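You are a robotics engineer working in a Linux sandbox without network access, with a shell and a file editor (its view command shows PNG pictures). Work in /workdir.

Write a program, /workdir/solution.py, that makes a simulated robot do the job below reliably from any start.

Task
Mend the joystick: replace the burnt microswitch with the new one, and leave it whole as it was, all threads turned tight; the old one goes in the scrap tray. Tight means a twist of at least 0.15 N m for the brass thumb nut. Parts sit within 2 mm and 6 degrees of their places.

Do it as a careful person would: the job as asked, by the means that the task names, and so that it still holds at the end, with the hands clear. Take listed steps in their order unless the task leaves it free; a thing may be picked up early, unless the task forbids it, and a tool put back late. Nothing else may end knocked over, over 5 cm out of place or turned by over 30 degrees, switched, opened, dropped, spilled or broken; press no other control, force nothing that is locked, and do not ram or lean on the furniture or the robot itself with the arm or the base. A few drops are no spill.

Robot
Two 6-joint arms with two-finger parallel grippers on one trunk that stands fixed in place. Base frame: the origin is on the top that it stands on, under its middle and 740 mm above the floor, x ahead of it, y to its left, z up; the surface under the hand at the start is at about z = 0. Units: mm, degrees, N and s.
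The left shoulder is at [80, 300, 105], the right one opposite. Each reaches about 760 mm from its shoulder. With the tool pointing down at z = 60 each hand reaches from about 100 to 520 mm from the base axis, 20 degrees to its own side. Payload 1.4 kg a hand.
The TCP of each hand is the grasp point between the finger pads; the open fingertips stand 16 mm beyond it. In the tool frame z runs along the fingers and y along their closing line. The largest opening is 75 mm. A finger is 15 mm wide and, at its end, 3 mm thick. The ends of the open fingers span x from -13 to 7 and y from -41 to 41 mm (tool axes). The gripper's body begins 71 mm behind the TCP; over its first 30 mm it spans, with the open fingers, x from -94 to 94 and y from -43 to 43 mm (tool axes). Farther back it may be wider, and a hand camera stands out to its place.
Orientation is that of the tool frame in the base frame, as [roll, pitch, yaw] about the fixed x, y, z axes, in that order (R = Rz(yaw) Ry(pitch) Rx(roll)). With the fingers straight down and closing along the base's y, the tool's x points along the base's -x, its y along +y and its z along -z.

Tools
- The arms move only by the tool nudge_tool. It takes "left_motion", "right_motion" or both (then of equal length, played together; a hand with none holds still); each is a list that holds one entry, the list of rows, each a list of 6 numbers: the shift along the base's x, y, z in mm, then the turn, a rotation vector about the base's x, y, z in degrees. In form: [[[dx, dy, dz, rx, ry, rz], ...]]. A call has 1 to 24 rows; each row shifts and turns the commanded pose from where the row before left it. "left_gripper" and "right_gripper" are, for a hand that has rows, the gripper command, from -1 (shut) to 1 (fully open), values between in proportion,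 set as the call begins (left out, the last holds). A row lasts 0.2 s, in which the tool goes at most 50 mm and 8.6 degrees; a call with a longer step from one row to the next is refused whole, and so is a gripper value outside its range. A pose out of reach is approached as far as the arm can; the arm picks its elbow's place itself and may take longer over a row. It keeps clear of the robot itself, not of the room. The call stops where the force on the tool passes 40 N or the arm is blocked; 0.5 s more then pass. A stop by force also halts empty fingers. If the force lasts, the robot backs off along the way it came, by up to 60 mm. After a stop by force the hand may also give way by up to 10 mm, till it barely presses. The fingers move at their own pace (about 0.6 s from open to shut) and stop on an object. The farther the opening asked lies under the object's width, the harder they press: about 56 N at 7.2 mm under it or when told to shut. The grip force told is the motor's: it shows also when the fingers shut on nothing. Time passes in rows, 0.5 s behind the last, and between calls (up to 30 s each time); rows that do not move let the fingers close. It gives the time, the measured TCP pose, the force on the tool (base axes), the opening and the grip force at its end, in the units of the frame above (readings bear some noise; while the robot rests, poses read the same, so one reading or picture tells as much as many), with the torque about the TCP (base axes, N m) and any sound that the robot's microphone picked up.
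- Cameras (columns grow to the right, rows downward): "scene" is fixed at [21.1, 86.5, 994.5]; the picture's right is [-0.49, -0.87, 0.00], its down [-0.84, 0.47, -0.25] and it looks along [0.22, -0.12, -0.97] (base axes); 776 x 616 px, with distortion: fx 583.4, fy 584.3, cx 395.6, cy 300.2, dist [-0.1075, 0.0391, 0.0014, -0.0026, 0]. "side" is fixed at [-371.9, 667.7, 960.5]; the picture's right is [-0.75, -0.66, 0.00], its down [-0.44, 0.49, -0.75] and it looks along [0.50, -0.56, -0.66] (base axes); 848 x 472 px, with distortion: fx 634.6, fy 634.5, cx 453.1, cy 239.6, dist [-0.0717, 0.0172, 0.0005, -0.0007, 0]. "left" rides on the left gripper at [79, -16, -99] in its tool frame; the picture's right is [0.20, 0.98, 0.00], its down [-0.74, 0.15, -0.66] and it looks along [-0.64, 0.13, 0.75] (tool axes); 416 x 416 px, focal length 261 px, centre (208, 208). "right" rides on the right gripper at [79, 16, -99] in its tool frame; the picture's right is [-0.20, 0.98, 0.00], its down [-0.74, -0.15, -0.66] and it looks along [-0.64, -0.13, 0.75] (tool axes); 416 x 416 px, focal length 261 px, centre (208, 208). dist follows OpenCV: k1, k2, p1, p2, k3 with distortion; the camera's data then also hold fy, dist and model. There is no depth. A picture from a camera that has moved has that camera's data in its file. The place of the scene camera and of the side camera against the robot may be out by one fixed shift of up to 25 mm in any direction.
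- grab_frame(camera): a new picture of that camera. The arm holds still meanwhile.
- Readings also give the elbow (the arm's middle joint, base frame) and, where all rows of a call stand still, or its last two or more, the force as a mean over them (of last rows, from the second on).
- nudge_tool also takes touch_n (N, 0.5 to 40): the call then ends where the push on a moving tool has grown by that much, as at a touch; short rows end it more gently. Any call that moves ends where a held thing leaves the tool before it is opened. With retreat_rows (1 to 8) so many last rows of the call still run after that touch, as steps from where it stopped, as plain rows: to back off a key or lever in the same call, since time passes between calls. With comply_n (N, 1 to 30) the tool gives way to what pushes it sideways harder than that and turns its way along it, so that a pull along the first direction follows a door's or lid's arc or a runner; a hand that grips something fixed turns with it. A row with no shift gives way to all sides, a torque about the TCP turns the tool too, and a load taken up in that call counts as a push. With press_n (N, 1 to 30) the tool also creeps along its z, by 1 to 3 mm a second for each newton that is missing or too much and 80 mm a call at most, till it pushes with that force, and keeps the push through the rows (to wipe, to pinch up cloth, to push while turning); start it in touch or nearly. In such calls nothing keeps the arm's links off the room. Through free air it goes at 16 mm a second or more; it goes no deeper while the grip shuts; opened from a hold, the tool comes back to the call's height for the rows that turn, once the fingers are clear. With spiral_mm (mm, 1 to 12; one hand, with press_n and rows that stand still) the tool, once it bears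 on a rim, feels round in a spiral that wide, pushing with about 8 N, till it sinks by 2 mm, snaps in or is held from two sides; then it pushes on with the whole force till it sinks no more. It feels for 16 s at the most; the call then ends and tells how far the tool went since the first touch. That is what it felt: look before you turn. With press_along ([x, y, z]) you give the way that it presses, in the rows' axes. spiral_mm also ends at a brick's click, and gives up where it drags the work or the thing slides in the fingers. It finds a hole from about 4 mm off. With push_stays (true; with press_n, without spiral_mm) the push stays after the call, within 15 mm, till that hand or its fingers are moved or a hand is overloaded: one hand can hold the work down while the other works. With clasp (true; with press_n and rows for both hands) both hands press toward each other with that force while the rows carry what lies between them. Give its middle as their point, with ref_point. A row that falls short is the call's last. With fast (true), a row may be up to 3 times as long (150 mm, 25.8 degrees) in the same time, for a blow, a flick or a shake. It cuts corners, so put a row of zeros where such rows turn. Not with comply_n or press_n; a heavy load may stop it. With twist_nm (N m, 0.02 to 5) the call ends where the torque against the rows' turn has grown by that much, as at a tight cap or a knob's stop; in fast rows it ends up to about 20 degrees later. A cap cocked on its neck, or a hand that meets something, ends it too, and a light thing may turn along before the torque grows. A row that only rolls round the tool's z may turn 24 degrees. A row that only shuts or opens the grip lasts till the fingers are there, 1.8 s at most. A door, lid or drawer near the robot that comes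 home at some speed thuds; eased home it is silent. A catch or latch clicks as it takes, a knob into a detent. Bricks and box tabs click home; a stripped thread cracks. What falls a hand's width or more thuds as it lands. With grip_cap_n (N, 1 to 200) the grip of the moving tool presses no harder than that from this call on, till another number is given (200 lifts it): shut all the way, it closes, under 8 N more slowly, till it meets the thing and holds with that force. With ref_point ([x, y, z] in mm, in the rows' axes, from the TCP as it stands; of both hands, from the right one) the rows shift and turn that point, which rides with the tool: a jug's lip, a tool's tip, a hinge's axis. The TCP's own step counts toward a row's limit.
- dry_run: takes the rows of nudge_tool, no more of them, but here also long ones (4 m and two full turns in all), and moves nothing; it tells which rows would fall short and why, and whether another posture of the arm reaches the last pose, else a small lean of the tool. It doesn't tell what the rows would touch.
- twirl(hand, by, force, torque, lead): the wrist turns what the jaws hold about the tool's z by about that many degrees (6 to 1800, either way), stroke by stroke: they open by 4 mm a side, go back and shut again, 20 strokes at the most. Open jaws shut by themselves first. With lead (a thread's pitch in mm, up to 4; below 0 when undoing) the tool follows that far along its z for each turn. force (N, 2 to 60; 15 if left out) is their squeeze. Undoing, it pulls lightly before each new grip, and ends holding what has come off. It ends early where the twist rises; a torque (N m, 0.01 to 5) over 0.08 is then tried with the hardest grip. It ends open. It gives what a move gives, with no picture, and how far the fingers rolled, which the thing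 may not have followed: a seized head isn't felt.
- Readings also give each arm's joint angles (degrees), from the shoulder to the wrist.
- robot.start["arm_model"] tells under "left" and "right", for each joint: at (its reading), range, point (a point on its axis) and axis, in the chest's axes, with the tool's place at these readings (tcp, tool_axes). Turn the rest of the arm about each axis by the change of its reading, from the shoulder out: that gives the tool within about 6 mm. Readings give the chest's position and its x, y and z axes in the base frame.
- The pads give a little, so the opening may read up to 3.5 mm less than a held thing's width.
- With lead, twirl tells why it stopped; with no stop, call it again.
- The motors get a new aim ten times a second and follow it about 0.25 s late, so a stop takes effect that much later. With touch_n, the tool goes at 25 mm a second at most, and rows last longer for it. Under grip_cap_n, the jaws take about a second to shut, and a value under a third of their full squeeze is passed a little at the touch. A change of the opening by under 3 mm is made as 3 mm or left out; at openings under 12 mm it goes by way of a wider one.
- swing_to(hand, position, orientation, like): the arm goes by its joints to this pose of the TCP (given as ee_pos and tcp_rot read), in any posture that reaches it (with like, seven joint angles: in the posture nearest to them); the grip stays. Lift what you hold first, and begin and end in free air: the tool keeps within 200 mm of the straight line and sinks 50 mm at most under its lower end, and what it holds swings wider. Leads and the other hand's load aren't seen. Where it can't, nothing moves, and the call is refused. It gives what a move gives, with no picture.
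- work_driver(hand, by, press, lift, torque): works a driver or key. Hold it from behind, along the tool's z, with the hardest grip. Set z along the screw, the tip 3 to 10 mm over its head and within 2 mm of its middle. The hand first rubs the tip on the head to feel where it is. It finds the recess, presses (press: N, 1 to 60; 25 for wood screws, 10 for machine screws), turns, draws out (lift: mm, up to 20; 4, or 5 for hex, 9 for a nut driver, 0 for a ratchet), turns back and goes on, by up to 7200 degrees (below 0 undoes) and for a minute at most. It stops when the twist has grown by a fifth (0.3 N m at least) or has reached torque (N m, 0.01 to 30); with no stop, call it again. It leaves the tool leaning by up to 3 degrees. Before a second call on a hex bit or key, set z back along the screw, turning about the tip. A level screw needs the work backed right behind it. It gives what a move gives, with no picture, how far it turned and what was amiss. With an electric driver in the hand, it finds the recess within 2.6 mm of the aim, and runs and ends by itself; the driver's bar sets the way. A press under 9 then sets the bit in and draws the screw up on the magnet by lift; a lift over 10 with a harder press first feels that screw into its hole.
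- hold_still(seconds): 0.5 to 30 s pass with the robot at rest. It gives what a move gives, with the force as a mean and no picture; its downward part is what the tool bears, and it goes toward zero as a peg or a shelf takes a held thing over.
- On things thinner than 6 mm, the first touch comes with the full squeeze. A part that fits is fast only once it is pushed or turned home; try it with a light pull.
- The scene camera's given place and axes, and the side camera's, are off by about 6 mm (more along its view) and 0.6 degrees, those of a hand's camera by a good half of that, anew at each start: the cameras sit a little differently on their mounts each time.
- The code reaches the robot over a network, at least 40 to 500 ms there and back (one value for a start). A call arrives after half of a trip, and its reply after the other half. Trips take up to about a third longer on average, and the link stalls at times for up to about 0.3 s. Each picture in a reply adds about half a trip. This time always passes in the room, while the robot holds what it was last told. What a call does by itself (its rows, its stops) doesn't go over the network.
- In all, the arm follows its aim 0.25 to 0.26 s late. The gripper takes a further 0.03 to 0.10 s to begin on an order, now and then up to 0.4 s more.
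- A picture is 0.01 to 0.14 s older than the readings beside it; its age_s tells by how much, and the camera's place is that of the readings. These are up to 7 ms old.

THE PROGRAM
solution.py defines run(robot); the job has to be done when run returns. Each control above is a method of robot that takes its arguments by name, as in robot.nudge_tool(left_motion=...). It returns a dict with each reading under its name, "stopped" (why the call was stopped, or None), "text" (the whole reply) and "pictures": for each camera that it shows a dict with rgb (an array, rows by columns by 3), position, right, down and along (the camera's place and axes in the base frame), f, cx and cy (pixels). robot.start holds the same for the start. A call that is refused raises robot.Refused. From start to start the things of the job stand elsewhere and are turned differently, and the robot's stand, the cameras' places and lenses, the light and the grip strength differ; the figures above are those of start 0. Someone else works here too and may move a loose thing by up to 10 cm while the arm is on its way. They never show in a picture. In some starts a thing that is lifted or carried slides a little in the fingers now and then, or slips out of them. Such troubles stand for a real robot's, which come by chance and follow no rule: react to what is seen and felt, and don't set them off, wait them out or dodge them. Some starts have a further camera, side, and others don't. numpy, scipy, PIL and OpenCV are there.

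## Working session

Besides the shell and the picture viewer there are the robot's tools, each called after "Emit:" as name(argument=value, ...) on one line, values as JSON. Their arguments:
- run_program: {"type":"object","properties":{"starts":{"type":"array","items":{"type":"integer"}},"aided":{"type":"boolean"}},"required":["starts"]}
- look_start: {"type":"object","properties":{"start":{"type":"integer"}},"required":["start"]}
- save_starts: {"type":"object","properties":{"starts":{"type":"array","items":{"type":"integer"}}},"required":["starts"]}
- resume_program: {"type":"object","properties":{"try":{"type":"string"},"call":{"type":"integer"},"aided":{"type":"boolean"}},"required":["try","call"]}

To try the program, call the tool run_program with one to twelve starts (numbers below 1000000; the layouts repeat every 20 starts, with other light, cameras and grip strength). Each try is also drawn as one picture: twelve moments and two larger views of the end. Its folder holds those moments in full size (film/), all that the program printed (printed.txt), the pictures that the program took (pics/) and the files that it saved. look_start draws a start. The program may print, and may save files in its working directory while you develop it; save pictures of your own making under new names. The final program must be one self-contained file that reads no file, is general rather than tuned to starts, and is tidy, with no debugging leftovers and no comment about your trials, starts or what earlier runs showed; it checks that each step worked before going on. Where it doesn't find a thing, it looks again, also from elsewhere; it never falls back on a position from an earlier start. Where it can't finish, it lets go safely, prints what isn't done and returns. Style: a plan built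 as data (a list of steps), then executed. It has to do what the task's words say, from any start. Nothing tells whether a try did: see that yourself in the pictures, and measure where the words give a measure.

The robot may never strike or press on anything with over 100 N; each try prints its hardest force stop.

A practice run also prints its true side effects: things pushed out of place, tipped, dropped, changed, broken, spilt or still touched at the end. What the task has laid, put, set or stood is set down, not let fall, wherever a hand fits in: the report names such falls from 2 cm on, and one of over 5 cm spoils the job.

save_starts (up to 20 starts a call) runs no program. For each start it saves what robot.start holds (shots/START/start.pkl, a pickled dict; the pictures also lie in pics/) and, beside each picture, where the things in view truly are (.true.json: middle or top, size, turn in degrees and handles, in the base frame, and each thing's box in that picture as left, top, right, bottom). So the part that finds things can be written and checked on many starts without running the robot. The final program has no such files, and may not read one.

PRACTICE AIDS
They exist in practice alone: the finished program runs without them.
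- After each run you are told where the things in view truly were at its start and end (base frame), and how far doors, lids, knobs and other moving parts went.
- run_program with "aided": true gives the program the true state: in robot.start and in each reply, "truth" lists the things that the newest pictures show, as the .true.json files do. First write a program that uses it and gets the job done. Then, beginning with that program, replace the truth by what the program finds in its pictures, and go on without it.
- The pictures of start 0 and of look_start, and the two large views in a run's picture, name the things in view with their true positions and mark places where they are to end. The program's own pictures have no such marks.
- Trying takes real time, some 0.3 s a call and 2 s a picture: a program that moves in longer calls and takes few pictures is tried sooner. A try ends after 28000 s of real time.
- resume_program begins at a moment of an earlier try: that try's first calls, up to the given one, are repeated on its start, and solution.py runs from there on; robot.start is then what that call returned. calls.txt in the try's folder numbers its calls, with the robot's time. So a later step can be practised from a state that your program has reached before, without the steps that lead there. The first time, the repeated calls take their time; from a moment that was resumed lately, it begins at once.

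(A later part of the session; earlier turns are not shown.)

```bash
cd /workdir && cat dev/g_bench.py
```

```text
# ---------------------------------------------------------------- what stands where

SIGHT_NOISE = np.diag([0.15] * 3 + [0.05] * 3) ** 2
CREEP = np.array([0.3, 0.3, 0, 0, 0, 0.1])      # what a loose thing may move between two looks
SHOVE = np.array([3.0, 3.0, 0, 0, 0, 2.0])      # and when it has been pushed or put down
REST = ((320, 415, 170), -35)                   # place and heading of the left tool; the right one's are mirrored
STATIONS = (((230, 290, 200), -90), ((230, 110, 200), -90), ((170, 170, 200), -15), ((330, 130, 190), -110),
            ((200, 230, 200), 50), ((130, 120, 200), -110))   # likewise, to look round from


class Thing:
    """A rigid thing. Its place is given in the frame of what bears it: a hand, another thing or the room."""

    def __init__(self, belief, name, kind, place=None, bearer=None):
        self.belief, self.name, self.kind, self.shape = belief, name, kind, kind.shape
        self.place, self.bearer, self.lost = place, bearer, place is None
        self.seat, self.rest = place.copy() if bearer else None, 0
        self.mistaken = []   # poses at which it was found, and could not be picked up so far
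        self.span = belief.enrol(self, np.zeros((6, 6)))

    def true_pose(self):
        return self.place if self.bearer is None else self.bearer.true_pose() @ self.place

    def heart(self):
        return self.true_pose() @ pose(self.shape.heart)

    def base(self):
        """The thing that it is part of, else itself."""
        return self.bearer if isinstance(self.bearer, Thing) else self

    def placed(self):
        return self.base().place is not None

    def hand_to(self, bearer, T=None, doubt=np.zeros(6)):
        T = self.true_pose() if T is None else T
        if isinstance(self.bearer, Hand):
            self.bearer.held = None
        if isinstance(bearer, Hand):
            bearer.held = self
        self.bearer, self.place = bearer, T if bearer is None else inv(bearer.true_pose()) @ T
        self.lost = False
        self.belief.loosen(self.span, self.telling(doubt), kept=0.0)

    def lose(self):
        """It is no longer where it was; it may have fallen straight down."""
        self.hand_to(None, flat(*self.true_pose()[:2, 3], BOARD_TOP) @ self.kind.lying(self.rest))
        self.lost = True

    def height(self):
        return self.kind.extent(self.rest)[2]

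    def footing(self, T):
        """The frame of the ground under it, if it lies at this pose."""
        return T @ inv(self.kind.lying(self.rest))

    def telling(self, doubt):
        """A doubt in the axes of its footing, put in its own; nothing shows the turn of a round thing."""
        axes = np.abs(self.kind.lying(self.rest)[:3, :3]) if self.rest else np.eye(3)
        return (np.reshape(doubt, (2, 3)) @ axes).ravel() * [1, 1, 1, 1, 1, self.kind.symmetry > 0]

    def adjust(self, step):
        if step.any():
            self.place = self.place @ pose(self.shape.heart) @ pose(step[:3], step[3:]) @ pose(-self.shape.heart)


class Bench:
    """The two hands and the things round them: sees them and keeps clear of them."""

    def __init__(self, robot):
        self.belief = Belief()
        self.hands = [Hand(robot, name, self.belief) for name in HANDS]
        self.things = []
        self.add("robot's stand", STAND, np.eye(4))

    def add(self, *arguments):
        self.things.append(Thing(self.belief, *arguments))
        return self.things[-1]

    def other(self, hand):
        return self.hands[hand is self.hands[0]]

    def group(self, thing):
        return [thing] + [t for t in self.things if t.bearer is thing]

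    # --- seeing

    def scenery(self, hand, left_out=()):
        """The other things as this hand's camera sees them: those that stand, and those that go with the hand."""
        to_camera = inv(hand.camera())
        rest = [t for t in self.things if t not in left_out and t.placed() and not t.base().lost]
        standing = [(t.shape, to_camera @ t.true_pose()) for t in rest if t.bearer is not hand]
        carried = [(t.shape, to_camera @ t.true_pose()) for t in rest if t.bearer is hand]
        return standing + [(WHOLE_HAND, to_camera @ self.other(hand).true_pose())], hand.own_parts() + carried

    def match(self, hand, picture, group, doubt):
        """Fit things that move as one with the first of them; the doubt is in its axes, about its heart."""
        frame = group[0].heart()
        parts = [(t.shape, inv(frame) @ t.true_pose()) for t in group]
        doubt = np.diag(np.square(group[0].telling(doubt))) if np.ndim(doubt) == 1 else doubt
        return fit(picture, parts, inv(hand.camera()) @ frame, doubt, *self.scenery(hand, group))

    def colours(self, hand, picture, thing, T=None):
        """How well the picture shows a thing's colours at a pose."""
        T = thing.true_pose() if T is None else T
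        return paint(picture, [(thing.shape, inv(hand.camera()) @ T)], sum(self.scenery(hand, [thing]), []))

    def rates(self, hand, thing):
        """How a standing thing would seem to move for each error that the belief holds."""
        rates = np.zeros((6, len(self.belief.doubt)))
        rates[:, hand.span] = -np.linalg.solve(carry(thing.heart(), hand.true_pose()[:3, 3]), hand.error_rates())
        rates[:, thing.span] = np.eye(6)
        return rates

    def sight(self, hand, thing, picture):
        """Fit a standing thing with all that it bears, and learn from it."""
        self.belief.loosen(thing.span, thing.telling(CREEP))
        rates = self.rates(hand, thing)
        doubt = 2 * rates @ self.belief.doubt @ rates.T + np.diag([1.0] * 3 + [0.3] * 3) ** 2
        found = self.match(hand, picture, self.group(thing), doubt)
        if found.good:
            self.learn(hand, thing, found)
        return found.good

    def learn(self, hand, thing, found):
        """Share what a fit tells between the thing's pose and the arm's error; a surprise is put down to the thing."""
        rates = self.rates(hand, thing)
        for again in (True, False):
            spread = self.belief.doubt @ rates.T
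            together = rates @ spread + SIGHT_NOISE
            blend = np.linalg.inv(np.eye(6) + found.sureness @ together)
            pull = blend @ found.told
            if not again or pull @ together @ pull < 20:
                break
            self.belief.loosen(thing.span, thing.telling(SHOVE))
        for member in self.belief.members:
            member.adjust(spread[member.span] @ pull)
        self.belief.doubt -= spread @ blend @ found.sureness @ spread.T
        self.belief.doubt = (self.belief.doubt + self.belief.doubt.T) / 2

    def watch(self, hand, thing):
        """Look at a standing thing, which has to be where it is believed to be."""
        for _ in range(2):
            picture = hand.look()
            if self.sight(hand, thing, picture):
                return picture
            self.belief.loosen(thing.span, thing.telling(SHOVE))
        thing.lost = True
        raise Trouble(f"the {thing.name} is not where it was")

    def watch_held(self, hand, picture):
        """Correct the pose of the held part in the hand; it may have slid or swung between the pads."""
        part = hand.held
        axes = block_diag(*[part.place[:3, :3]] * 2)
        round_one = part.kind.symmetry == 0
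        firm = (0.8, 0.3, 0.3, 0.3, 0.4, 0.7 * (not round_one))
        slid = (3.0, 0.4, 3.0, 0.5, 5.0, 1.0 * (not round_one))
        found, wider = (self.match(hand, picture, [part], axes.T @ np.diag(np.square(d)) @ axes) for d in (firm, slid))
        if wider.good and wider.share > found.share + 0.08:
            found = wider
        if found.good:
            part.adjust(found.step)
        return found.good

    # --- keeping clear

    def clearance(self, hand, q, opening, left_out=(), load=True):
        """How far the hand at these joint readings, with what it holds, stays from everything else."""
        points = hand_hull(opening)
        if load and hand.held:
            points = np.vstack([points, apply(hand.held.place, hand.held.shape.mid)])
        wrist = np.vstack(hand.chain.frames(q)[1][3:5, None] + WRIST_BALL)
        points = np.vstack([apply(hand.true_pose(q), points), wrist[wrist[:, 2] < BOARD_TOP + STUD_TOP + 15]])
        standing = [(t.shape, t.true_pose()) for t in self.things if t.placed() and t is not hand.held and t not in left_out]
        standing.append((WHOLE_HAND, self.station(self.other(hand))))
        return min(points[:, 2].min(), hand.body_room(q), *(shape.distance(apply(inv(T), points)) for shape, T in standing))

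    def station(self, hand, station=REST):
        (x, y, z), yaw = station
        return tool_at((x, hand.side * y, z), hand.side * yaw, 10)

    def route(self, hand, goal, opening, give):
        """The lowest way up, across and down that keeps clear, as joint readings."""
        end = hand.joints_for(goal, give=give)
        if end is None:
            raise Trouble(f"the {hand.name} arm does not reach")
        ends = [(hand.true_pose(q), self.clearance(hand, q, opening), [q]) for q in (hand.q, end)]

        def lack(a, b):
            """How much room is lacking between two postures, over what their ends leave."""
            count = int(np.abs(b - a)[:4].max() / 2.5 + np.abs(b - a)[5] / 12) + 3
            way = np.linspace(a, b, count)[1:]
            need = [min(14, *(room - 2 + 0.25 * norm(gap(T, E)[:2]) + 0.04 * abs(T - E)[2, 3] for E, room, _ in ends))
                    for T in map(hand.true_pose, way)]
            return max(n - self.clearance(hand, q, opening) for n, q in zip(need, way))

        def crossings(a, b, round_about):
            """The straight way between two postures, and then ways that bend aside."""
            yield [a, b]
            for far, share, turn in product((45, 90) * round_about, (0.35, 0.65), (0, 90, 180, 270)):
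                q = a + share * (b - a)
                q = hand.joints_for(moved(hand.true_pose(q), far * flat(0, 0, 0, turn)[:3, 0]), q, give=35)
                if q is not None:
                    yield [a, q, b]

        best, upright = (np.inf, None), 0.0
        for height in (0, 60, 95, 130, 155, 180, 205, 230):
            for T, _, steps in ends:
                q = hand.joints_for(raised(T, height - T[2, 3]), steps[-1], give=35) if T[2, 3] < height - 3 else None
                if q is not None:
                    upright = max(upright, lack(steps[-1], q))
                    steps.append(q)
            up, down = ends[0][2], ends[1][2][::-1]
            for across in crossings(up[-1], down[0], height > 200):
                offer = max(upright, *map(lack, across, across[1:])), (up[:-1] + across + down[1:])[1:]
                best = min(best, offer, key=lambda offer: offer[0])
                if best[0] <= min(upright, 8):
                    return best[1]
        if best[0] > 8:
            raise Trouble(f"no clear way for the {hand.name} arm")
        return best[1]

    def travel(self, hand, goal, opening=None, give=15):
        """Take a hand to a pose, after the other one has gone to its rest."""
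        self.rest(self.other(hand))
        self.go(hand, goal, opening, give)

    def rest(self, hand):
        if norm(gap(hand.true_pose(), self.station(hand))[:3]) > 30:
            self.go(hand, self.station(hand), None, 35)

    def go(self, hand, goal, opening, give):
        for _ in range(2):
            if hand.sweep(self.route(hand, goal, max(hand.width, opening or 0), give), opening=opening):
                return
        raise Trouble(f"the {hand.name} arm was stopped on its way")
```

```bash
cd /workdir && cat dev/h_finder.py
```

```text
# ---------------------------------------------------------------- finding things

CELL = 2.0
SLANTS = [np.eye(4), *(pose((0, 0, 5), turn) for turn in ((28, 0, 0), (-28, 0, 0), (0, 24, 0), (0, -24, 0)))]
GROUND = np.stack(np.meshgrid(np.arange(-60, 540, CELL), np.arange(-480, 480, CELL)), axis=-1)


def from_above(picture, camera, z, hiding):
    """The picture laid on a level plane: the colours of its cells, and which of them are in plain view."""
    points = apply(inv(camera), np.dstack([GROUND, np.full(GROUND.shape[:2], z)]))
    pixels, coarse = picture.project(points), picture.grid(4)
    depth = minimum_filter(picture.trace(coarse.reshape(-1, 2), hiding)[0].reshape(coarse.shape[:2]), 3)
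    cells = np.clip(pixels // 4, 0, np.array(depth.shape[::-1]) - 1).astype(int)
    seen = picture.within(pixels) & (points[..., 2] > 30) & (norm(points, axis=-1) < 650)
    return picture.sample(pixels), seen & (depth[cells[..., 1], cells[..., 0]] > points[..., 2] + 14)


def patch_places(colours, seen, kind, by_label, most=3):
    """Where the view from above has a patch of the size and colour of a kind's top: (x, y, yaw), the best first.

    A label is a bright patch that is dark all round, or a black one in brown.
    """
    like, black = (likeness(colours, np.full(seen.shape, COLOUR[name])) for name in (kind.colour, "black"))
    brightness, darkest, brown = colours.max(axis=-1), colours.min(axis=-1), kind.colour == "brown"
    if brown:   # the tray has the same hue, but purer
        like *= darkest > 0.15 * brightness
    like[grey_opening((like > 0.4) | ~seen, int(1.4 * max(kind.size) / CELL))] = 0   # too large to be it
    reach = int(norm(kind.size[:2]) / 2 / CELL) + 8
    offsets = np.stack(np.meshgrid(*[np.arange(-reach, reach + 1) * CELL] * 2), axis=-1)

    def mean(values, window):
        total, count = (cv2.filter2D(np.float32(a), -1, np.float32(window), borderType=cv2.BORDER_CONSTANT)
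                        for a in (values * seen, seen))
        return total / np.maximum(count, 0.7 * window.sum())

    yaws = np.arange(0, 180, 12) if kind.symmetry else [0]
    scores = []
    for yaw in yaws:
        own = np.abs(offsets @ flat(0, 0, 0, yaw)[:2, :2])
        out = (own - np.array(kind.size[:2]) / 2).max(axis=-1) if kind.symmetry else norm(own, axis=-1) - kind.size[0] / 2
        if not by_label:
            scores.append(mean(like, out < -0.5) - 0.8 * mean(like, (out > 3) & (out < 11)))
            continue
        rim, label = np.uint8((out > -3.8) & (out < -1.2)), (own - np.array(kind.label) / 2).max(axis=-1) < -1
        level, bright = (cv2.dilate(brightness, rim) + mean(brightness, rim)) / 2, mean(darkest, label)
        contrast = mean(black, label) - mean(black, rim) if brown else 1.3 * (bright - level) / (bright + 0.1)
        scores.append(contrast * (mean(like, rim) > 0.3))
    best, places = np.max(scores, axis=0), []
    while len(places) < most and best.max() > 0.3:
        cell = np.unravel_index(best.argmax(), best.shape)
        places.append((*GROUND[cell], yaws[np.argmax([score[cell] for score in scores])]))
        best[norm(GROUND - GROUND[cell], axis=-1) < 0.7 * min(kind.size[:2])] = 0
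    return places


def slanted_poses(picture, camera, kind, scenery, veils):
    """The poses of a plate's middle at which, however it slants, it would just cover the largest patch of its colour.

    Only what shows against the scenery counts, since the mat on the table has the colour of one plate.
    """
    pixels, random = picture.grid(4), np.random.default_rng(0)
    like = likeness(picture.sample(pixels), np.full(pixels.shape[:2], COLOUR[kind.colour]))
    depth, veiled = (picture.trace(pixels.reshape(-1, 2), bodies)[0].reshape(like.shape) for bodies in (scenery, veils))
    counts = np.isinf(veiled) & (np.isfinite(depth) | (like < 0.5) | (kind.colour != "green"))
    patches = cv2.morphologyEx(np.uint8(counts & (like > 0.5)), cv2.MORPH_CLOSE, np.ones((3, 3)))
    _, labels, stats, _ = cv2.connectedComponentsWithStats(patches)
    areas = np.r_[0, stats[1:, cv2.CC_STAT_AREA]]
    if areas.max() < 40:
        return []
    patch, side = labels == areas.argmax(), np.sqrt(areas.max())
    around = counts & (cv2.distanceTransform(np.uint8(~patch), cv2.DIST_L2, 3) < 0.6 * side)
    chosen = tuple(random.permutation(np.argwhere(around))[:900].T)
    rays, worth, depth = picture.rays(pixels[chosen]), 2 * like[chosen] - 1, depth[chosen]
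    middle = picture.rays(pixels[patch].mean(axis=0)) * picture.f * np.sqrt(0.6 * np.prod(kind.size[:2])) / (4 * side)
    places = np.tile(middle, (400, 1))
    turns = Rotation.from_matrix(camera[:3, :3].T) * Rotation.from_rotvec(np.outer(np.linspace(0, np.pi, 400), UP))
    for spread in np.geomspace(1, 0.02, 30):
        places = places * (1 + 0.15 * spread * random.normal(size=(400, 1))) + 10 * spread * random.normal(size=(400, 3))
        turns = turns * Rotation.from_rotvec(spread * random.normal(size=(400, 3)) * (0.4, 0.4, 0.2))
        own_rays, own_places = rays @ turns.as_matrix(), turns.inv().apply(places)[:, None]
        reach = own_places[..., 2:] / own_rays[..., 2:]
        covers = np.all(np.abs(own_rays * reach - own_places)[..., :2] < np.array(kind.size[:2]) / 2, axis=-1)
        lowest = apply(camera, places)[:, 2] - np.abs(camera[2, :3] @ turns.as_matrix()) @ kind.size / 2
        best = np.argsort(3 * np.maximum(-lowest, 0) - (covers & (reach[..., 0] < depth + 6)) @ worth)[np.arange(400) % 40]
        places, turns = places[best], turns[best]
    T, sight = pose(places[0]), unit(places[0])
    T[:3, :3] = turns[0].as_matrix()
    mirrored = T.copy()
    mirrored[:3, :3] = (np.eye(3) - 2 * np.outer(sight, sight)) @ T[:3, :3] * (1, 1, -1)
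    return [U @ pose(turn=(180 * (U[2, 2] < 0), 0, 0)) for U in (camera @ T, camera @ mirrored)]


@dataclass
class Sighting:
    """How a thing may lie: at which of its rests, where, and whether that may be aslant, at any height."""
    rest: float
    guess: np.ndarray        # the pose that the fit began from
    aslant: bool
    T: np.ndarray = None     # the fitted pose
    found: Fit = None
    agrees: float = 0.0      # how well edges and colours agree with the picture, from 0 to 1


class Finder(Bench):
    """Looks for things whose places are not known."""

    def __init__(self, robot):
        super().__init__(robot)
        self.board = self.add("board", BOARD)
        self.beyond = self.add("room beyond the board", BEYOND)
        self.joystick = self.add("joystick", JOYSTICK)
        self.tray = self.add("scrap tray", TRAY)
        self.grounds = [self.board, self.beyond, self.tray]

    def on_board(self, points):
        """How far inside the board's rim these points lie."""
        inside = np.array(self.board.kind.size[:2]) / 2 - np.abs(apply(inv(self.board.place), points)[..., :2])
        return inside.min(axis=-1)

    def map_board(self, pictures):
        """The board is the large blue patch in the two hands' pictures. The hands stay on this side of its far edge."""
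        blue = np.zeros(GROUND.shape[:2], np.uint8)
        for hand, picture in zip(self.hands, pictures):
            colours, seen = from_above(picture, hand.camera(), BOARD_TOP, hand.own_parts())
            seen &= hand.side * GROUND[..., 1] > -60
            blue |= seen & (likeness(colours, np.full(seen.shape, COLOUR["blue"])) > 0.5)
        count, labels, stats, _ = cv2.connectedComponentsWithStats(cv2.morphologyEx(blue, cv2.MORPH_OPEN, np.ones((7, 7))))
        large = [k for k in range(1, count) if stats[k, cv2.CC_STAT_AREA] * CELL ** 2 > 8000]
        if not large:
            raise Trouble("the board is not in view")
        (x, y), _, yaw = cv2.minAreaRect(GROUND[np.isin(labels, large)].astype(np.float32))
        self.board.hand_to(None, flat(x, y, 0, wrap(yaw, 90)), (10, 10, 0.1, 0.02, 0.02, 2))
        self.beyond.place = None
        for hand, picture in zip(self.hands, pictures):
            self.sight(hand, self.board, picture)
        self.beyond.hand_to(None, self.board.place)

    def uppermost(self, thing):
        """The kind of the highest large part of a thing, which is what shows from above, and the height of its top."""
        tops = [(t.kind, t.kind.size[2] + t.place[2, 3]) for t in self.group(thing)[1:] if t.kind.large]
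        return max([(thing.kind, thing.kind.size[2]), *tops], key=lambda top: top[1])

    def footholds(self, thing, eye, point, height):
        """Where the foot of a thing may be, whose top of that height seems to lie at a point; each with what bears it."""
        def foot(z):
            return eye + (point - eye) * (z + height - eye[2]) / (point[2] - eye[2]) - height * UP

        feet = [(foot(0), self.board)] * bool(self.on_board(foot(0)) < 25)
        for other in self.things if thing.kind.leans else [self.board]:
            if other.placed() and other is not thing and not other.base().lost and not isinstance(other.bearer, Hand):
                T = other.true_pose()
                feet += [(p, other) for p in map(foot, T[2, 3] + np.array(other.kind.decks))
                         if other.shape.distance(apply(inv(T), [p])) < (25 if other is self.board else 6)]
        return [(p, other) for p, other in feet if abs(p[2] + height - point[2]) < 45]

    def guesses(self, hand, picture, thing):
        """How a thing may lie, going by the patches of its colour in a picture."""
        kind, (upper, top), eye = thing.kind, self.uppermost(thing), hand.camera()
        standing, veils = self.scenery(hand, self.group(thing) + self.grounds)
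        hiding, levels = standing + veils, [BOARD_TOP]
        if kind.leans and kind.large:
            for T in slanted_poses(picture, eye, kind, standing + [(BOARD.shape, inv(eye) @ self.board.place)], veils):
                yield from (Sighting(rest, T @ flat(0, 0, -top / 2) @ kind.lying(rest), True) for rest in kind.rests)
        if kind.leans and not self.joystick.lost:
            levels.append(BOARD_TOP + self.uppermost(self.joystick)[1] + 4)
            if thing.seat is not None:
                yield Sighting(0, self.joystick.place @ thing.seat, True)
        for z, by_label in product(levels, {False, bool(kind.label)}):
            for x, y, yaw in patch_places(*from_above(picture, eye, z + top, hiding), upper, by_label):
                yaw = wrap(yaw, 180) if kind.leans or not thing.placed() else yaw_of(thing.place) + wrap(yaw - yaw_of(thing.place), 180)
                for rest in kind.rests if thing.placed() else (0,):
                    height = top + (kind.extent(rest)[2] - kind.size[2]) / 2
                    turns = range(0, 360, 45) if rest % 180 else range(0, max(kind.symmetry, 1), 180)
                    for (p, bearer), turn in product(self.footholds(thing, eye[:3, 3], np.array([x, y, z + top]), height), turns):
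                        aslant = bearer not in self.grounds
                        for slant in SLANTS if aslant and not (kind.large or rest % 180) else SLANTS[:1]:
                            yield Sighting(rest, flat(*p, yaw + turn) @ slant @ kind.lying(rest), aslant)

    def rate(self, hand, picture, thing, sighting):
        """Fit a thing from a guessed pose, whose distance from the camera is the least sure."""
        before, thing.place, thing.rest, thing.lost = (thing.place, thing.rest, thing.lost), sighting.guess, sighting.rest, False
        ray = apply(inv(thing.heart()), hand.camera()[:3, 3])
        tilt, turn = (6 if thing.kind.large else 8) if sighting.aslant else 1.5, 15 if sighting.rest % 180 else 6
        doubt = np.diag(np.square(thing.telling((3, 3, 2, tilt, tilt, turn))))
        doubt[:3, :3] += np.outer(ray, ray) * 0.03 ** 2
        found = sighting.found = self.match(hand, picture, self.group(thing), doubt)
        if found.good:
            thing.adjust(found.step)
            upper = next(t for t in self.group(thing) if t.kind is self.uppermost(thing)[0])
            sighting.agrees = found.share * paint_share(self.colours(hand, picture, upper))
            sighting.agrees *= np.exp(-0.02 * found.step @ np.linalg.solve(doubt + 1e-6 * np.eye(6), found.step))
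            if thing.kind.leans and thing.kind.large:
                sighting.agrees *= np.clip(found.outline.contrast() / 0.15, 0.3, 1.0)
            elif thing.kind.leans:
                others = sum(self.scenery(hand, [thing, self.beyond]), [])
                sighting.agrees *= min(1.0, 0.2 + 1.1 * stands_out(picture, (thing.shape, inv(hand.camera()) @ thing.place), others))
            sighting.agrees *= 0.7 ** sum(norm(gap(T, thing.place)[:3]) < 25 for T in thing.mistaken)
            sighting.agrees *= 0.9 ** (sighting.aslant + (sighting.rest != before[1] and not thing.kind.large))
        ground = thing.footing(thing.place)
        level = flat(*ground[:2, 3], thing.footing(sighting.guess)[2, 3], yaw_of(ground)) @ thing.kind.lying(thing.rest)
        sighting.T = thing.place if sighting.aslant else level
        thing.place, thing.rest, thing.lost = before

    def spot(self, hand, picture, thing, earlier=()):
        """Where a picture seems to show a thing, the likeliest place first; not where one of its like is known to be."""
        taken = [t.true_pose() for t in self.things if t.kind is thing.kind and t is not thing and t.placed() and not t.lost]
        sightings = [s for s in (*self.guesses(hand, picture, thing), *(Sighting(s.rest, s.T, s.aslant) for s in earlier))
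                     if s.guess[2, 3] < BOARD_TOP + STUD_TOP + 40 and STAND.shape.distance(s.guess[None, :3, 3]) > 25
                     and self.beyond.shape.distance(apply(inv(self.beyond.place), s.guess[None, :3, 3])) > 0]
        for sighting in sightings:
            self.rate(hand, picture, thing, sighting)
        best = []
        for sighting in sorted(sightings, key=lambda s: -s.agrees * np.sqrt(s.found.amount)):
            if sighting.agrees > 0.2 and all(norm(gap(sighting.T, T)[:3]) > 16 for T in taken):
                best.append(sighting)
                taken.append(sighting.T)
        return best

    def over(self, hand, point, yaw, height, back=0, opening=None):
        """Take a hand to where its camera has a point in plain view, from about this height, or from further back."""
        yaw = hand.bearing(point) + np.clip(wrap(yaw - hand.bearing(point)), -100, 100)
        for rise in range(height, 230, 25):
            T = tool_at(apply(flat(*point[:2], point[2] + rise, yaw), (25 - back - 0.4 * (rise - 40), 0, 0)), yaw, 10)
            q = hand.joints_for(T, give=25)
            if q is not None and self.clearance(hand, q, max(hand.width, opening or 0)) > 14:
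                self.travel(hand, T, opening, give=25)
                return True
        return False

    def inspect(self, thing, T, turn):
        """Take a hand over a thing at a pose, to see it from that far round. Gives the hand, or None."""
        thing.place = T
        top = thing.heart()[:3, 3]
        height = 40 + int((0.3 + 0.5 * np.sin(np.radians(tilt_of(T))) * thing.kind.large) * max(thing.kind.size))
        return next((hand for hand in sorted(self.hands, key=lambda hand: hand.distance(top))
                     if self.over(hand, top, hand.bearing(top) + hand.side * turn, height, opening=75)), None)

    def close_look(self, thing, sighting):
        """Look for a thing from just above where it was sighted, and again if it shows elsewhere or poorly."""
        for turn in (0, -70, 60):
            hand = self.inspect(thing, sighting.T, turn)
            sightings = self.spot(hand, hand.look(), thing, [sighting]) if hand else []
            if sightings and sightings[0].agrees > 0.4 and norm(gap(sightings[0].T, sighting.T)[:2]) < 35:
                sighting, thing.rest = sightings[0], sightings[0].rest
                thing.hand_to(None, sighting.guess, (30, 30, 30, 20, 20, 20) if sighting.aslant else (30, 30, 0.3, 0.1, 0.1, 20))
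                self.learn(hand, thing, sighting.found)
                thing.mistaken += [thing.place] * bool(thing.kind.leans)
                thing.lost = sighting.aslant and not self.second_look(thing, turn)
                return not thing.lost
            if sightings:
                sighting = sightings[0]
            elif turn:
                break
        return False

    def second_look(self, thing, first):
        """See a thing from another side too, which tells how far away it was."""
        self.belief.loosen(thing.span, thing.telling((2, 2, 2, 3, 3, 3)))
        hands = (self.inspect(thing, thing.place, turn) for turn in (0, -70, 60) if turn != first)
        return any(hand and self.sight(hand, thing, hand.look()) for hand in hands)

    def outlooks(self, near):
        """Take a hand to one place after another to look round from: toward a pose, and then to the stations."""
        stations = [(hand, self.station(hand, station)) for station in STATIONS for hand in self.hands]
        if near is not None:
            point = np.r_[near[:2, 3], BOARD_TOP]
            for turn, hand in product((0, 70, -70), sorted(self.hands, key=lambda hand: hand.distance(point))):
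                if self.over(hand, point, hand.bearing(point) + hand.side * turn, 160, back=100, opening=75):
                    yield hand
            stations.sort(key=lambda station: norm(gap(station[1], near)[:2]))
        for hand, goal in stations:
            self.travel(hand, goal, 75, give=35)
            yield hand

    def find(self, thing):
        """Make sure of a thing's place: if it is lost, look round for it."""
        if not thing.lost:
            return
        last, tried = thing.place, []
        for hand in self.outlooks(last):
            for sighting in self.spot(hand, hand.look(), thing)[:2]:
                if sighting.agrees > 0.4 or all(norm(gap(sighting.T, T)[:3]) > 30 for T in tried):
                    tried.append(sighting.T)
                    if self.close_look(thing, sighting):
                        return
        thing.place, thing.mistaken = last, []
        raise Trouble(f"the {thing.name} is nowhere to be seen")
```

```bash
cd /workdir && cat dev/i_carry.py
```

```text
# ---------------------------------------------------------------- picking up and setting down

SQUEEZE = 3.5      # by which the jaws are told to shut further than the part lets them


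PLAIN, AWKWARD, ROUGH = MANNERS = range(3)


@dataclass
class Grip:
    T: np.ndarray      # the tool's pose in the part's frame
    slack: np.ndarray  # how the part moves, in its own frame, as the jaws bring it straight
    widths: tuple      # what the part may measure between the pads, the most first
    opening: float
    cost: float = 0.0


def straightened(part, start, line):
    """A part's pose once a line through its middle has been brought level, and the like of it over the origin."""
    middle = flat(0, 0, part.kind.size[2] / 2)
    line = start[:3, :3] @ line
    T = moved(start @ middle, np.r_[0, 0, 0, np.degrees(np.cross(line, unit(line * (1, 1, 0))))])
    return T @ inv(middle), moved(T, part.height() / 2 * UP - T[:3, 3]) @ inv(middle)


def grips(part, start, manner):
    """Ways to hold a part that lies at a pose.

    Awkward ones are for tight spots and for turning it over; rough ones take it level and higher up, however it slants.
    """
    kind = part.kind
    sides = {-90: 0, 90: 60 * (kind.symmetry == 360)} if kind.symmetry else dict.fromkeys(range(0, 360, 30), 0)
    sides.update({0: 500, 180: 500} if kind.across else {})
    leans = (kind.leans, (10, 25, -10, -25, 40, -32), (0, 20, -20))[manner]
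    shifts = (0, 40, -40) if manner and kind.large else (0,)
    rooms = (kind.room, 6) if manner else (kind.room,)
    lowest = 0.8 if kind.large else max(2.4, part.height() / 2 - 4)
    tip_gap = lowest if part.rest else min(kind.tip_gap, 3.5) if manner else kind.tip_gap
    for side, cost in sides.items():
        line, ground, slack = flat(0, 0, 0, side)[:3, 1], kind.lying(part.rest), np.eye(4)
        if abs(ground[2, :3] @ line) > 0.1:
            continue
        if manner == ROUGH:
            straight, ground = straightened(part, start, line)
            slack = inv(start) @ straight
        closing = ground[:3, :3] @ line
        widths = kind.across if kind.across and side % 180 == 0 else kind.size[:1]
        for (rank, lean), shift, room, lift in product(enumerate(leans), shifts, rooms, (0, 2.5, 5) if manner == ROUGH else (0,)):
            T = tool_at((0, 0, 0), np.degrees(np.arctan2(closing[1], closing[0])) - 90, lean)
            tip = ground[:3, 1] * shift + (tip_gap + lift + 5.7 * abs(np.sin(np.radians(lean)))) * UP
            T = moved(T, tip - apply(T, (0, 0, TIP)))
            yield Grip(inv(ground) @ T, slack, widths, widths[0] + room,
                       cost + 40 * rank + abs(shift) + 20 * (kind.room - room) + 30 * lift)


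def strain(hand, tools):
    """What speaks against poses of the tool: a long or very short reach, a wrist rolled far round, a sideways slant."""
    x, y = (tools[..., :2, 3] - hand.chain.points[0, :2]).T
    reach, roll, z = np.hypot(x, y), np.abs(wrap(heading(tools) - np.degrees(np.arctan2(y, x)))), tools[..., 2, 3]
    lowest = z + (tools[..., 2, :3] @ HAND_BODY.T).min(axis=-1)
    return (np.where(z > 80, 1.4, 0.6) * np.maximum(reach - 290, 0) + np.maximum(190 - reach, 0) + 0.1 * roll
            + np.maximum(roll - 95, 0) + 1000 * np.abs(tools[..., 2, 1]) + np.where((lowest < BOARD_TOP + 2) | (reach > 510), np.inf, 0))


class Carrier(Finder):
    """Takes parts from place to place."""

    def __init__(self, robot):
        super().__init__(robot)
        self.shunned = []   # poses of the tools at which something went wrong

    def headroom(self, part, T):
        """How far a part has to go straight up from this pose to be free."""
        x, y, z = (inv(self.joystick.true_pose()) @ T)[:3, 3]
        if max(abs(x), abs(y)) < 60 and z > HOUSING_TOP - 5:
            slant = max(part.kind.size) / 2 * np.sin(np.radians(tilt_of(T)))
            return 5 + slant + (PEG_HEIGHT if part.kind.symmetry == 360 else max(STUD_TOP - z, 0))
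        return 20.0

    def effort(self, hand, part, T, grip, room):
        """What speaks against a hand coming down with a grip on a part at this pose, that far from other things."""
        tool, give = T @ grip.T, part.kind.give if T[2, 3] > HOUSING_TOP else 0.3
        cost = strain(hand, tool)
        low = hand.joints_for(tool, give=give, margin=3) if cost < np.inf else None
        high = None if low is None else hand.joints_for(raised(tool, self.headroom(part, T)), low, give=give + 1)
        if high is None or self.board.shape.distance(apply(inv(self.board.place) @ tool, hand_hull(grip.opening))) < 0.5:
            return np.inf
        low, high = (self.clearance(hand, q, grip.opening, [part, self.board], load=False) for q in (low, high))
        if min(low, high) < room:
            return np.inf
        shunned = sum(norm(gap(U, tool)[:3]) < 50 and norm(gap(U, tool)[3:]) < 7 for U in self.shunned)
        return cost + 8 * max(14 - high, 0) + 70 * shunned

    def way(self, part, goals, hands=None, room=0.8, start=None, manner=PLAIN):
        """The best hand, grip and goal for taking a part to one of some goals (cost, pose); else None."""
        if start is None and isinstance(part.bearer, Hand):
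            grip = Grip(inv(part.place), np.eye(4), (), part.bearer.width + part.kind.room)
            holds = [(0, part.bearer, grip)] * (part.bearer in (hands or self.hands))
        else:
            start = part.true_pose() if start is None else start
            holds = [(grip.cost + self.effort(hand, part, start @ grip.slack, grip, 0.8), hand, grip)
                     for hand in hands or self.hands for grip in grips(part, start, manner)]
        holds, best = [hold for hold in holds if hold[0] < np.inf], (np.inf, None)
        if not (holds and goals):
            return None
        prices, poses = map(np.array, zip(*goals))
        strains = np.array([strain(hand, poses @ grip.T) for _, hand, grip in holds])
        costs = np.array([hold[0] for hold in holds])[:, None] + prices + strains
        sample = np.unique(np.geomspace(1, max(np.isfinite(costs).sum(), 1), 400).round().astype(int)) - 1
        for i, j in zip(*np.unravel_index(np.argsort(costs, axis=None)[sample], costs.shape)):
            if costs[i, j] < best[0]:
                _, hand, grip = holds[i]
                cost = costs[i, j] - strains[i, j] + self.effort(hand, part, poses[j], grip, room)
                best = min(best, (cost, (hand, grip, poses[j])), key=lambda offer: offer[0])
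        return best[1]

    def free_places(self, part, near, poses=None):
        """Where on the board a part would lie well apart from all else: (cost, pose), the nearest first and densest.

        The poses, over such a place, are for one that is not to lie as it does now.
        """
        sx, sy, _ = np.array(self.board.kind.size) / 2
        cells = apply(self.board.place, [(x, y, BOARD_TOP) for x in np.arange(-sx, sx, 12) for y in np.arange(-sy, sy, 15)])
        others = [t for t in self.things if t.placed() and t.bearer is None and t not in (part, self.board, self.beyond)]
        spread = np.linspace(-0.5, 0.5, 7)
        footprint = np.array([(x, y, 0.5) for x in spread for y in spread]) * part.kind.size
        places, used = [], []
        for p in cells[np.argsort(norm(cells[:, :2] - near[:2], axis=1))]:
            if used and norm(used - p, axis=1).min() < 0.4 * len(used):
                continue
            free = [T for T in (flat(*p, yaw_of(self.board.place) + yaw) for yaw in range(0, 180, 45))
                    if self.on_board(apply(T, footprint)).min() > 10 and all(
                        t.shape.distance(apply(inv(t.true_pose()) @ T, footprint)) > (29 if t.kind.leans and not t.kind.large else 14)
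                        for t in others)]
            used += [p] * bool(free)
            places += [(norm(p[:2] - near[:2]), T @ flat(0, 0, 0, turn) @ U)
                       for T, turn, U in product(free, (0, 180), poses or [part.kind.lying(part.rest)])]
        return places

    def open_spot(self, part):
        """A point on the board near a part, that both hands reach well."""
        return np.array([self.board.place[0, 3] - 60, np.clip(part.true_pose()[1, 3], -60, 60)])

    def fetch(self, part, goals, hands=None, room=0.8, plain=False):
        """Get a part into a hand that can take it to one of the goals, if need be by way of the board."""
        def best(ends, hands, room, manners, start=None):
            return next(filter(None, (self.way(part, ends, hands, room, start, manner) for manner in manners)), None)

        manners = (PLAIN,) if plain else (PLAIN, AWKWARD)
        for _ in range(3):
            self.locate(part)
            ends = goals()
            way = best(ends, hands, room, manners)
            if way:
                self.pick(part, *way[:2])
                return way[2]
            halts = self.free_places(part, self.open_spot(part))[:100:5]
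            relay = best(halts, None, 8, MANNERS) and best(
                [halt for halt in halts if best(ends, hands, room, manners, halt[1])], None, 8, MANNERS)
            if not relay:
                part.lost = part.bearer is None
                break
            self.pick(part, *relay[:2])
            self.set_down(part, relay[2])
        raise Trouble(f"no hand can take the {part.name} to its place")

    def locate(self, part):
        self.find(part.base())

    def pick(self, part, hand, grip):
        if part.bearer is hand:
            return
        base = part.base()
        self.shunned.append(part.true_pose() @ grip.slack @ grip.T)
        self.travel(hand, raised(self.shunned[-1], part.height() + 12), grip.opening)
        self.watch(hand, base)
        self.reach_round(hand, base, lambda: part.true_pose() @ grip.slack @ grip.T, part.height())
        self.shunned.pop()
        self.clasp(hand, part, grip)
        hand.line(raised(hand.true_pose(), self.headroom(part, part.true_pose())), 3.5, free=False)
        if not self.watch_held(hand, hand.look()):
            print(f"The {part.name} does not show clearly in the hand.")

    def reach_round(self, hand, thing, goal, height):
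        """Bring the open fingers down round something of that height, to a goal that goes by a thing's place."""
        hand.come_down(raised(goal(), height + 1))
        for look in (True, True, False, False, False):
            hand.come_down(goal())
            if look:
                self.sight(hand, thing, hand.look())
            miss = gap(goal(), hand.true_pose())
            if norm(miss[:2]) < 1.2 and abs(miss[2]) < 0.8:
                return

    def clasp(self, hand, part, grip):
        """Shut the jaws on a part; they bring it into their middle."""
        for width in grip.widths:
            hand.jaws(width - SQUEEZE)
            if hand.squeeze >= 4:
                break
        if hand.squeeze < 4 or hand.width > grip.widths[0] + 2:
            hand.jaws(grip.opening)
            hand.line(raised(hand.true_pose(), part.height() + 10), 6, free=False)
            part.base().lost = True
            raise Trouble(f"the fingers missed the {part.name}")
        self.belief.loosen(part.base().span, part.base().telling(2 * CREEP))
        part.hand_to(hand, part.true_pose() @ grip.slack)
        part.mistaken.clear()
        part.place[1, 3] -= apply(part.place, part.shape.heart)[1]

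    def sink(self, hand, T, short):
        """Go gently down toward a pose. Tells whether the hand got to within that much of it."""
        hand.line(T, 2.5, free=False, steady=True)
        return hand.true_pose()[2, 3] - T[2, 3] < short

    def release(self, hand, bearer, T, doubt=np.zeros(6)):
        """Let go of the held part, which now lies at this pose, and draw the hand up."""
        part, tool = hand.held, hand.true_pose()
        hand.line(raised(tool, 0.3), free=False)
        part.hand_to(bearer, T, doubt)
        hand.jaws(hand.width + part.kind.room + 1)
        hand.line(raised(tool, part.height() + 12), 5, free=False)

    def lower(self, hand, T):
        """Bring the held part down on to a level top, to about this pose. Gives the pose that it gets to."""
        part = hand.held
        self.watch_held(hand, hand.look())
        hand.line(raised(T @ inv(part.place), 4), 6)
        for depth in range(2, 14, 3):
            if not self.sink(hand, raised(T @ inv(part.place), -depth), 1.5):
                break
        return moved(T, gap(part.true_pose(), T) * (1, 1, 0, 0, 0, 1))

    def set_down(self, part, T):
        hand = part.bearer
        self.travel(hand, raised(T @ inv(part.place), 18))
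        self.release(hand, None, self.lower(hand, T), (1.5, 1.5, 0.1, 0.1, 0.1, 1.5))
        self.watch(hand, part)

    # --- parts that have fallen over

    def set_right(self, part):
        """Turn a part back on to its underside, a face at a time."""
        step, tipped = (180, 76) if part.kind.large else (90, 13)
        for _ in range(5):
            self.locate(part)
            if not part.rest:
                return
            senses = (1, -1) if part.rest == 180 else (np.sign(part.rest),)
            self.turn_over(part, [(sense * (abs(part.rest) - step), sense * tipped) for sense in senses])
        raise Trouble(f"the {part.name} does not stay upright")

    def turn_over(self, part, ends):
        """Take a part with the tool leaning one way, and put it down with the tool leaning the other way.

        The ends are the rests that it may go to, each with the angle by which the part is still tipped as it touches down.
        """
        poses = [part.kind.lying(*end) for end in ends]
        goal = self.fetch(part, lambda: self.free_places(part, self.open_spot(part), poses), room=8)
        hand, k = part.bearer, np.argmax([U[2, :3] @ goal[2, :3] for U in poses])
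        self.travel(hand, raised(goal @ inv(part.place), 18))
        ground = self.lower(hand, goal) @ inv(poses[k])
        if part.kind.large:
            self.fold_down(hand, ground, *ends[k])
        part.rest = ends[k][0]
        self.release(hand, None, ground @ part.kind.lying(part.rest))
        part.lost = True

    def fold_down(self, hand, ground, rest, tipped):
        """Lay a plate down that stands on its far end, and let its near end swivel between the fingertips."""
        part, start = hand.held, hand.true_pose()
        tip = apply(inv(part.place), (0, 0, TIP - 2))
        upright = np.cross(start[:3, 2], -UP)
        poses = []
        for share in eased(20):
            T = pose(turn=unit(upright) * share * (180 - tilt_of(start) - 30)) @ start
            point = apply(ground @ part.kind.lying(rest, tipped * (1 - 0.88 * share)), tip) - 3 * UP
            poses.append(moved(T, point - apply(T, (0, 0, TIP - 2))))
        hand.follow(hand.joints_along(poses), free=False)
```

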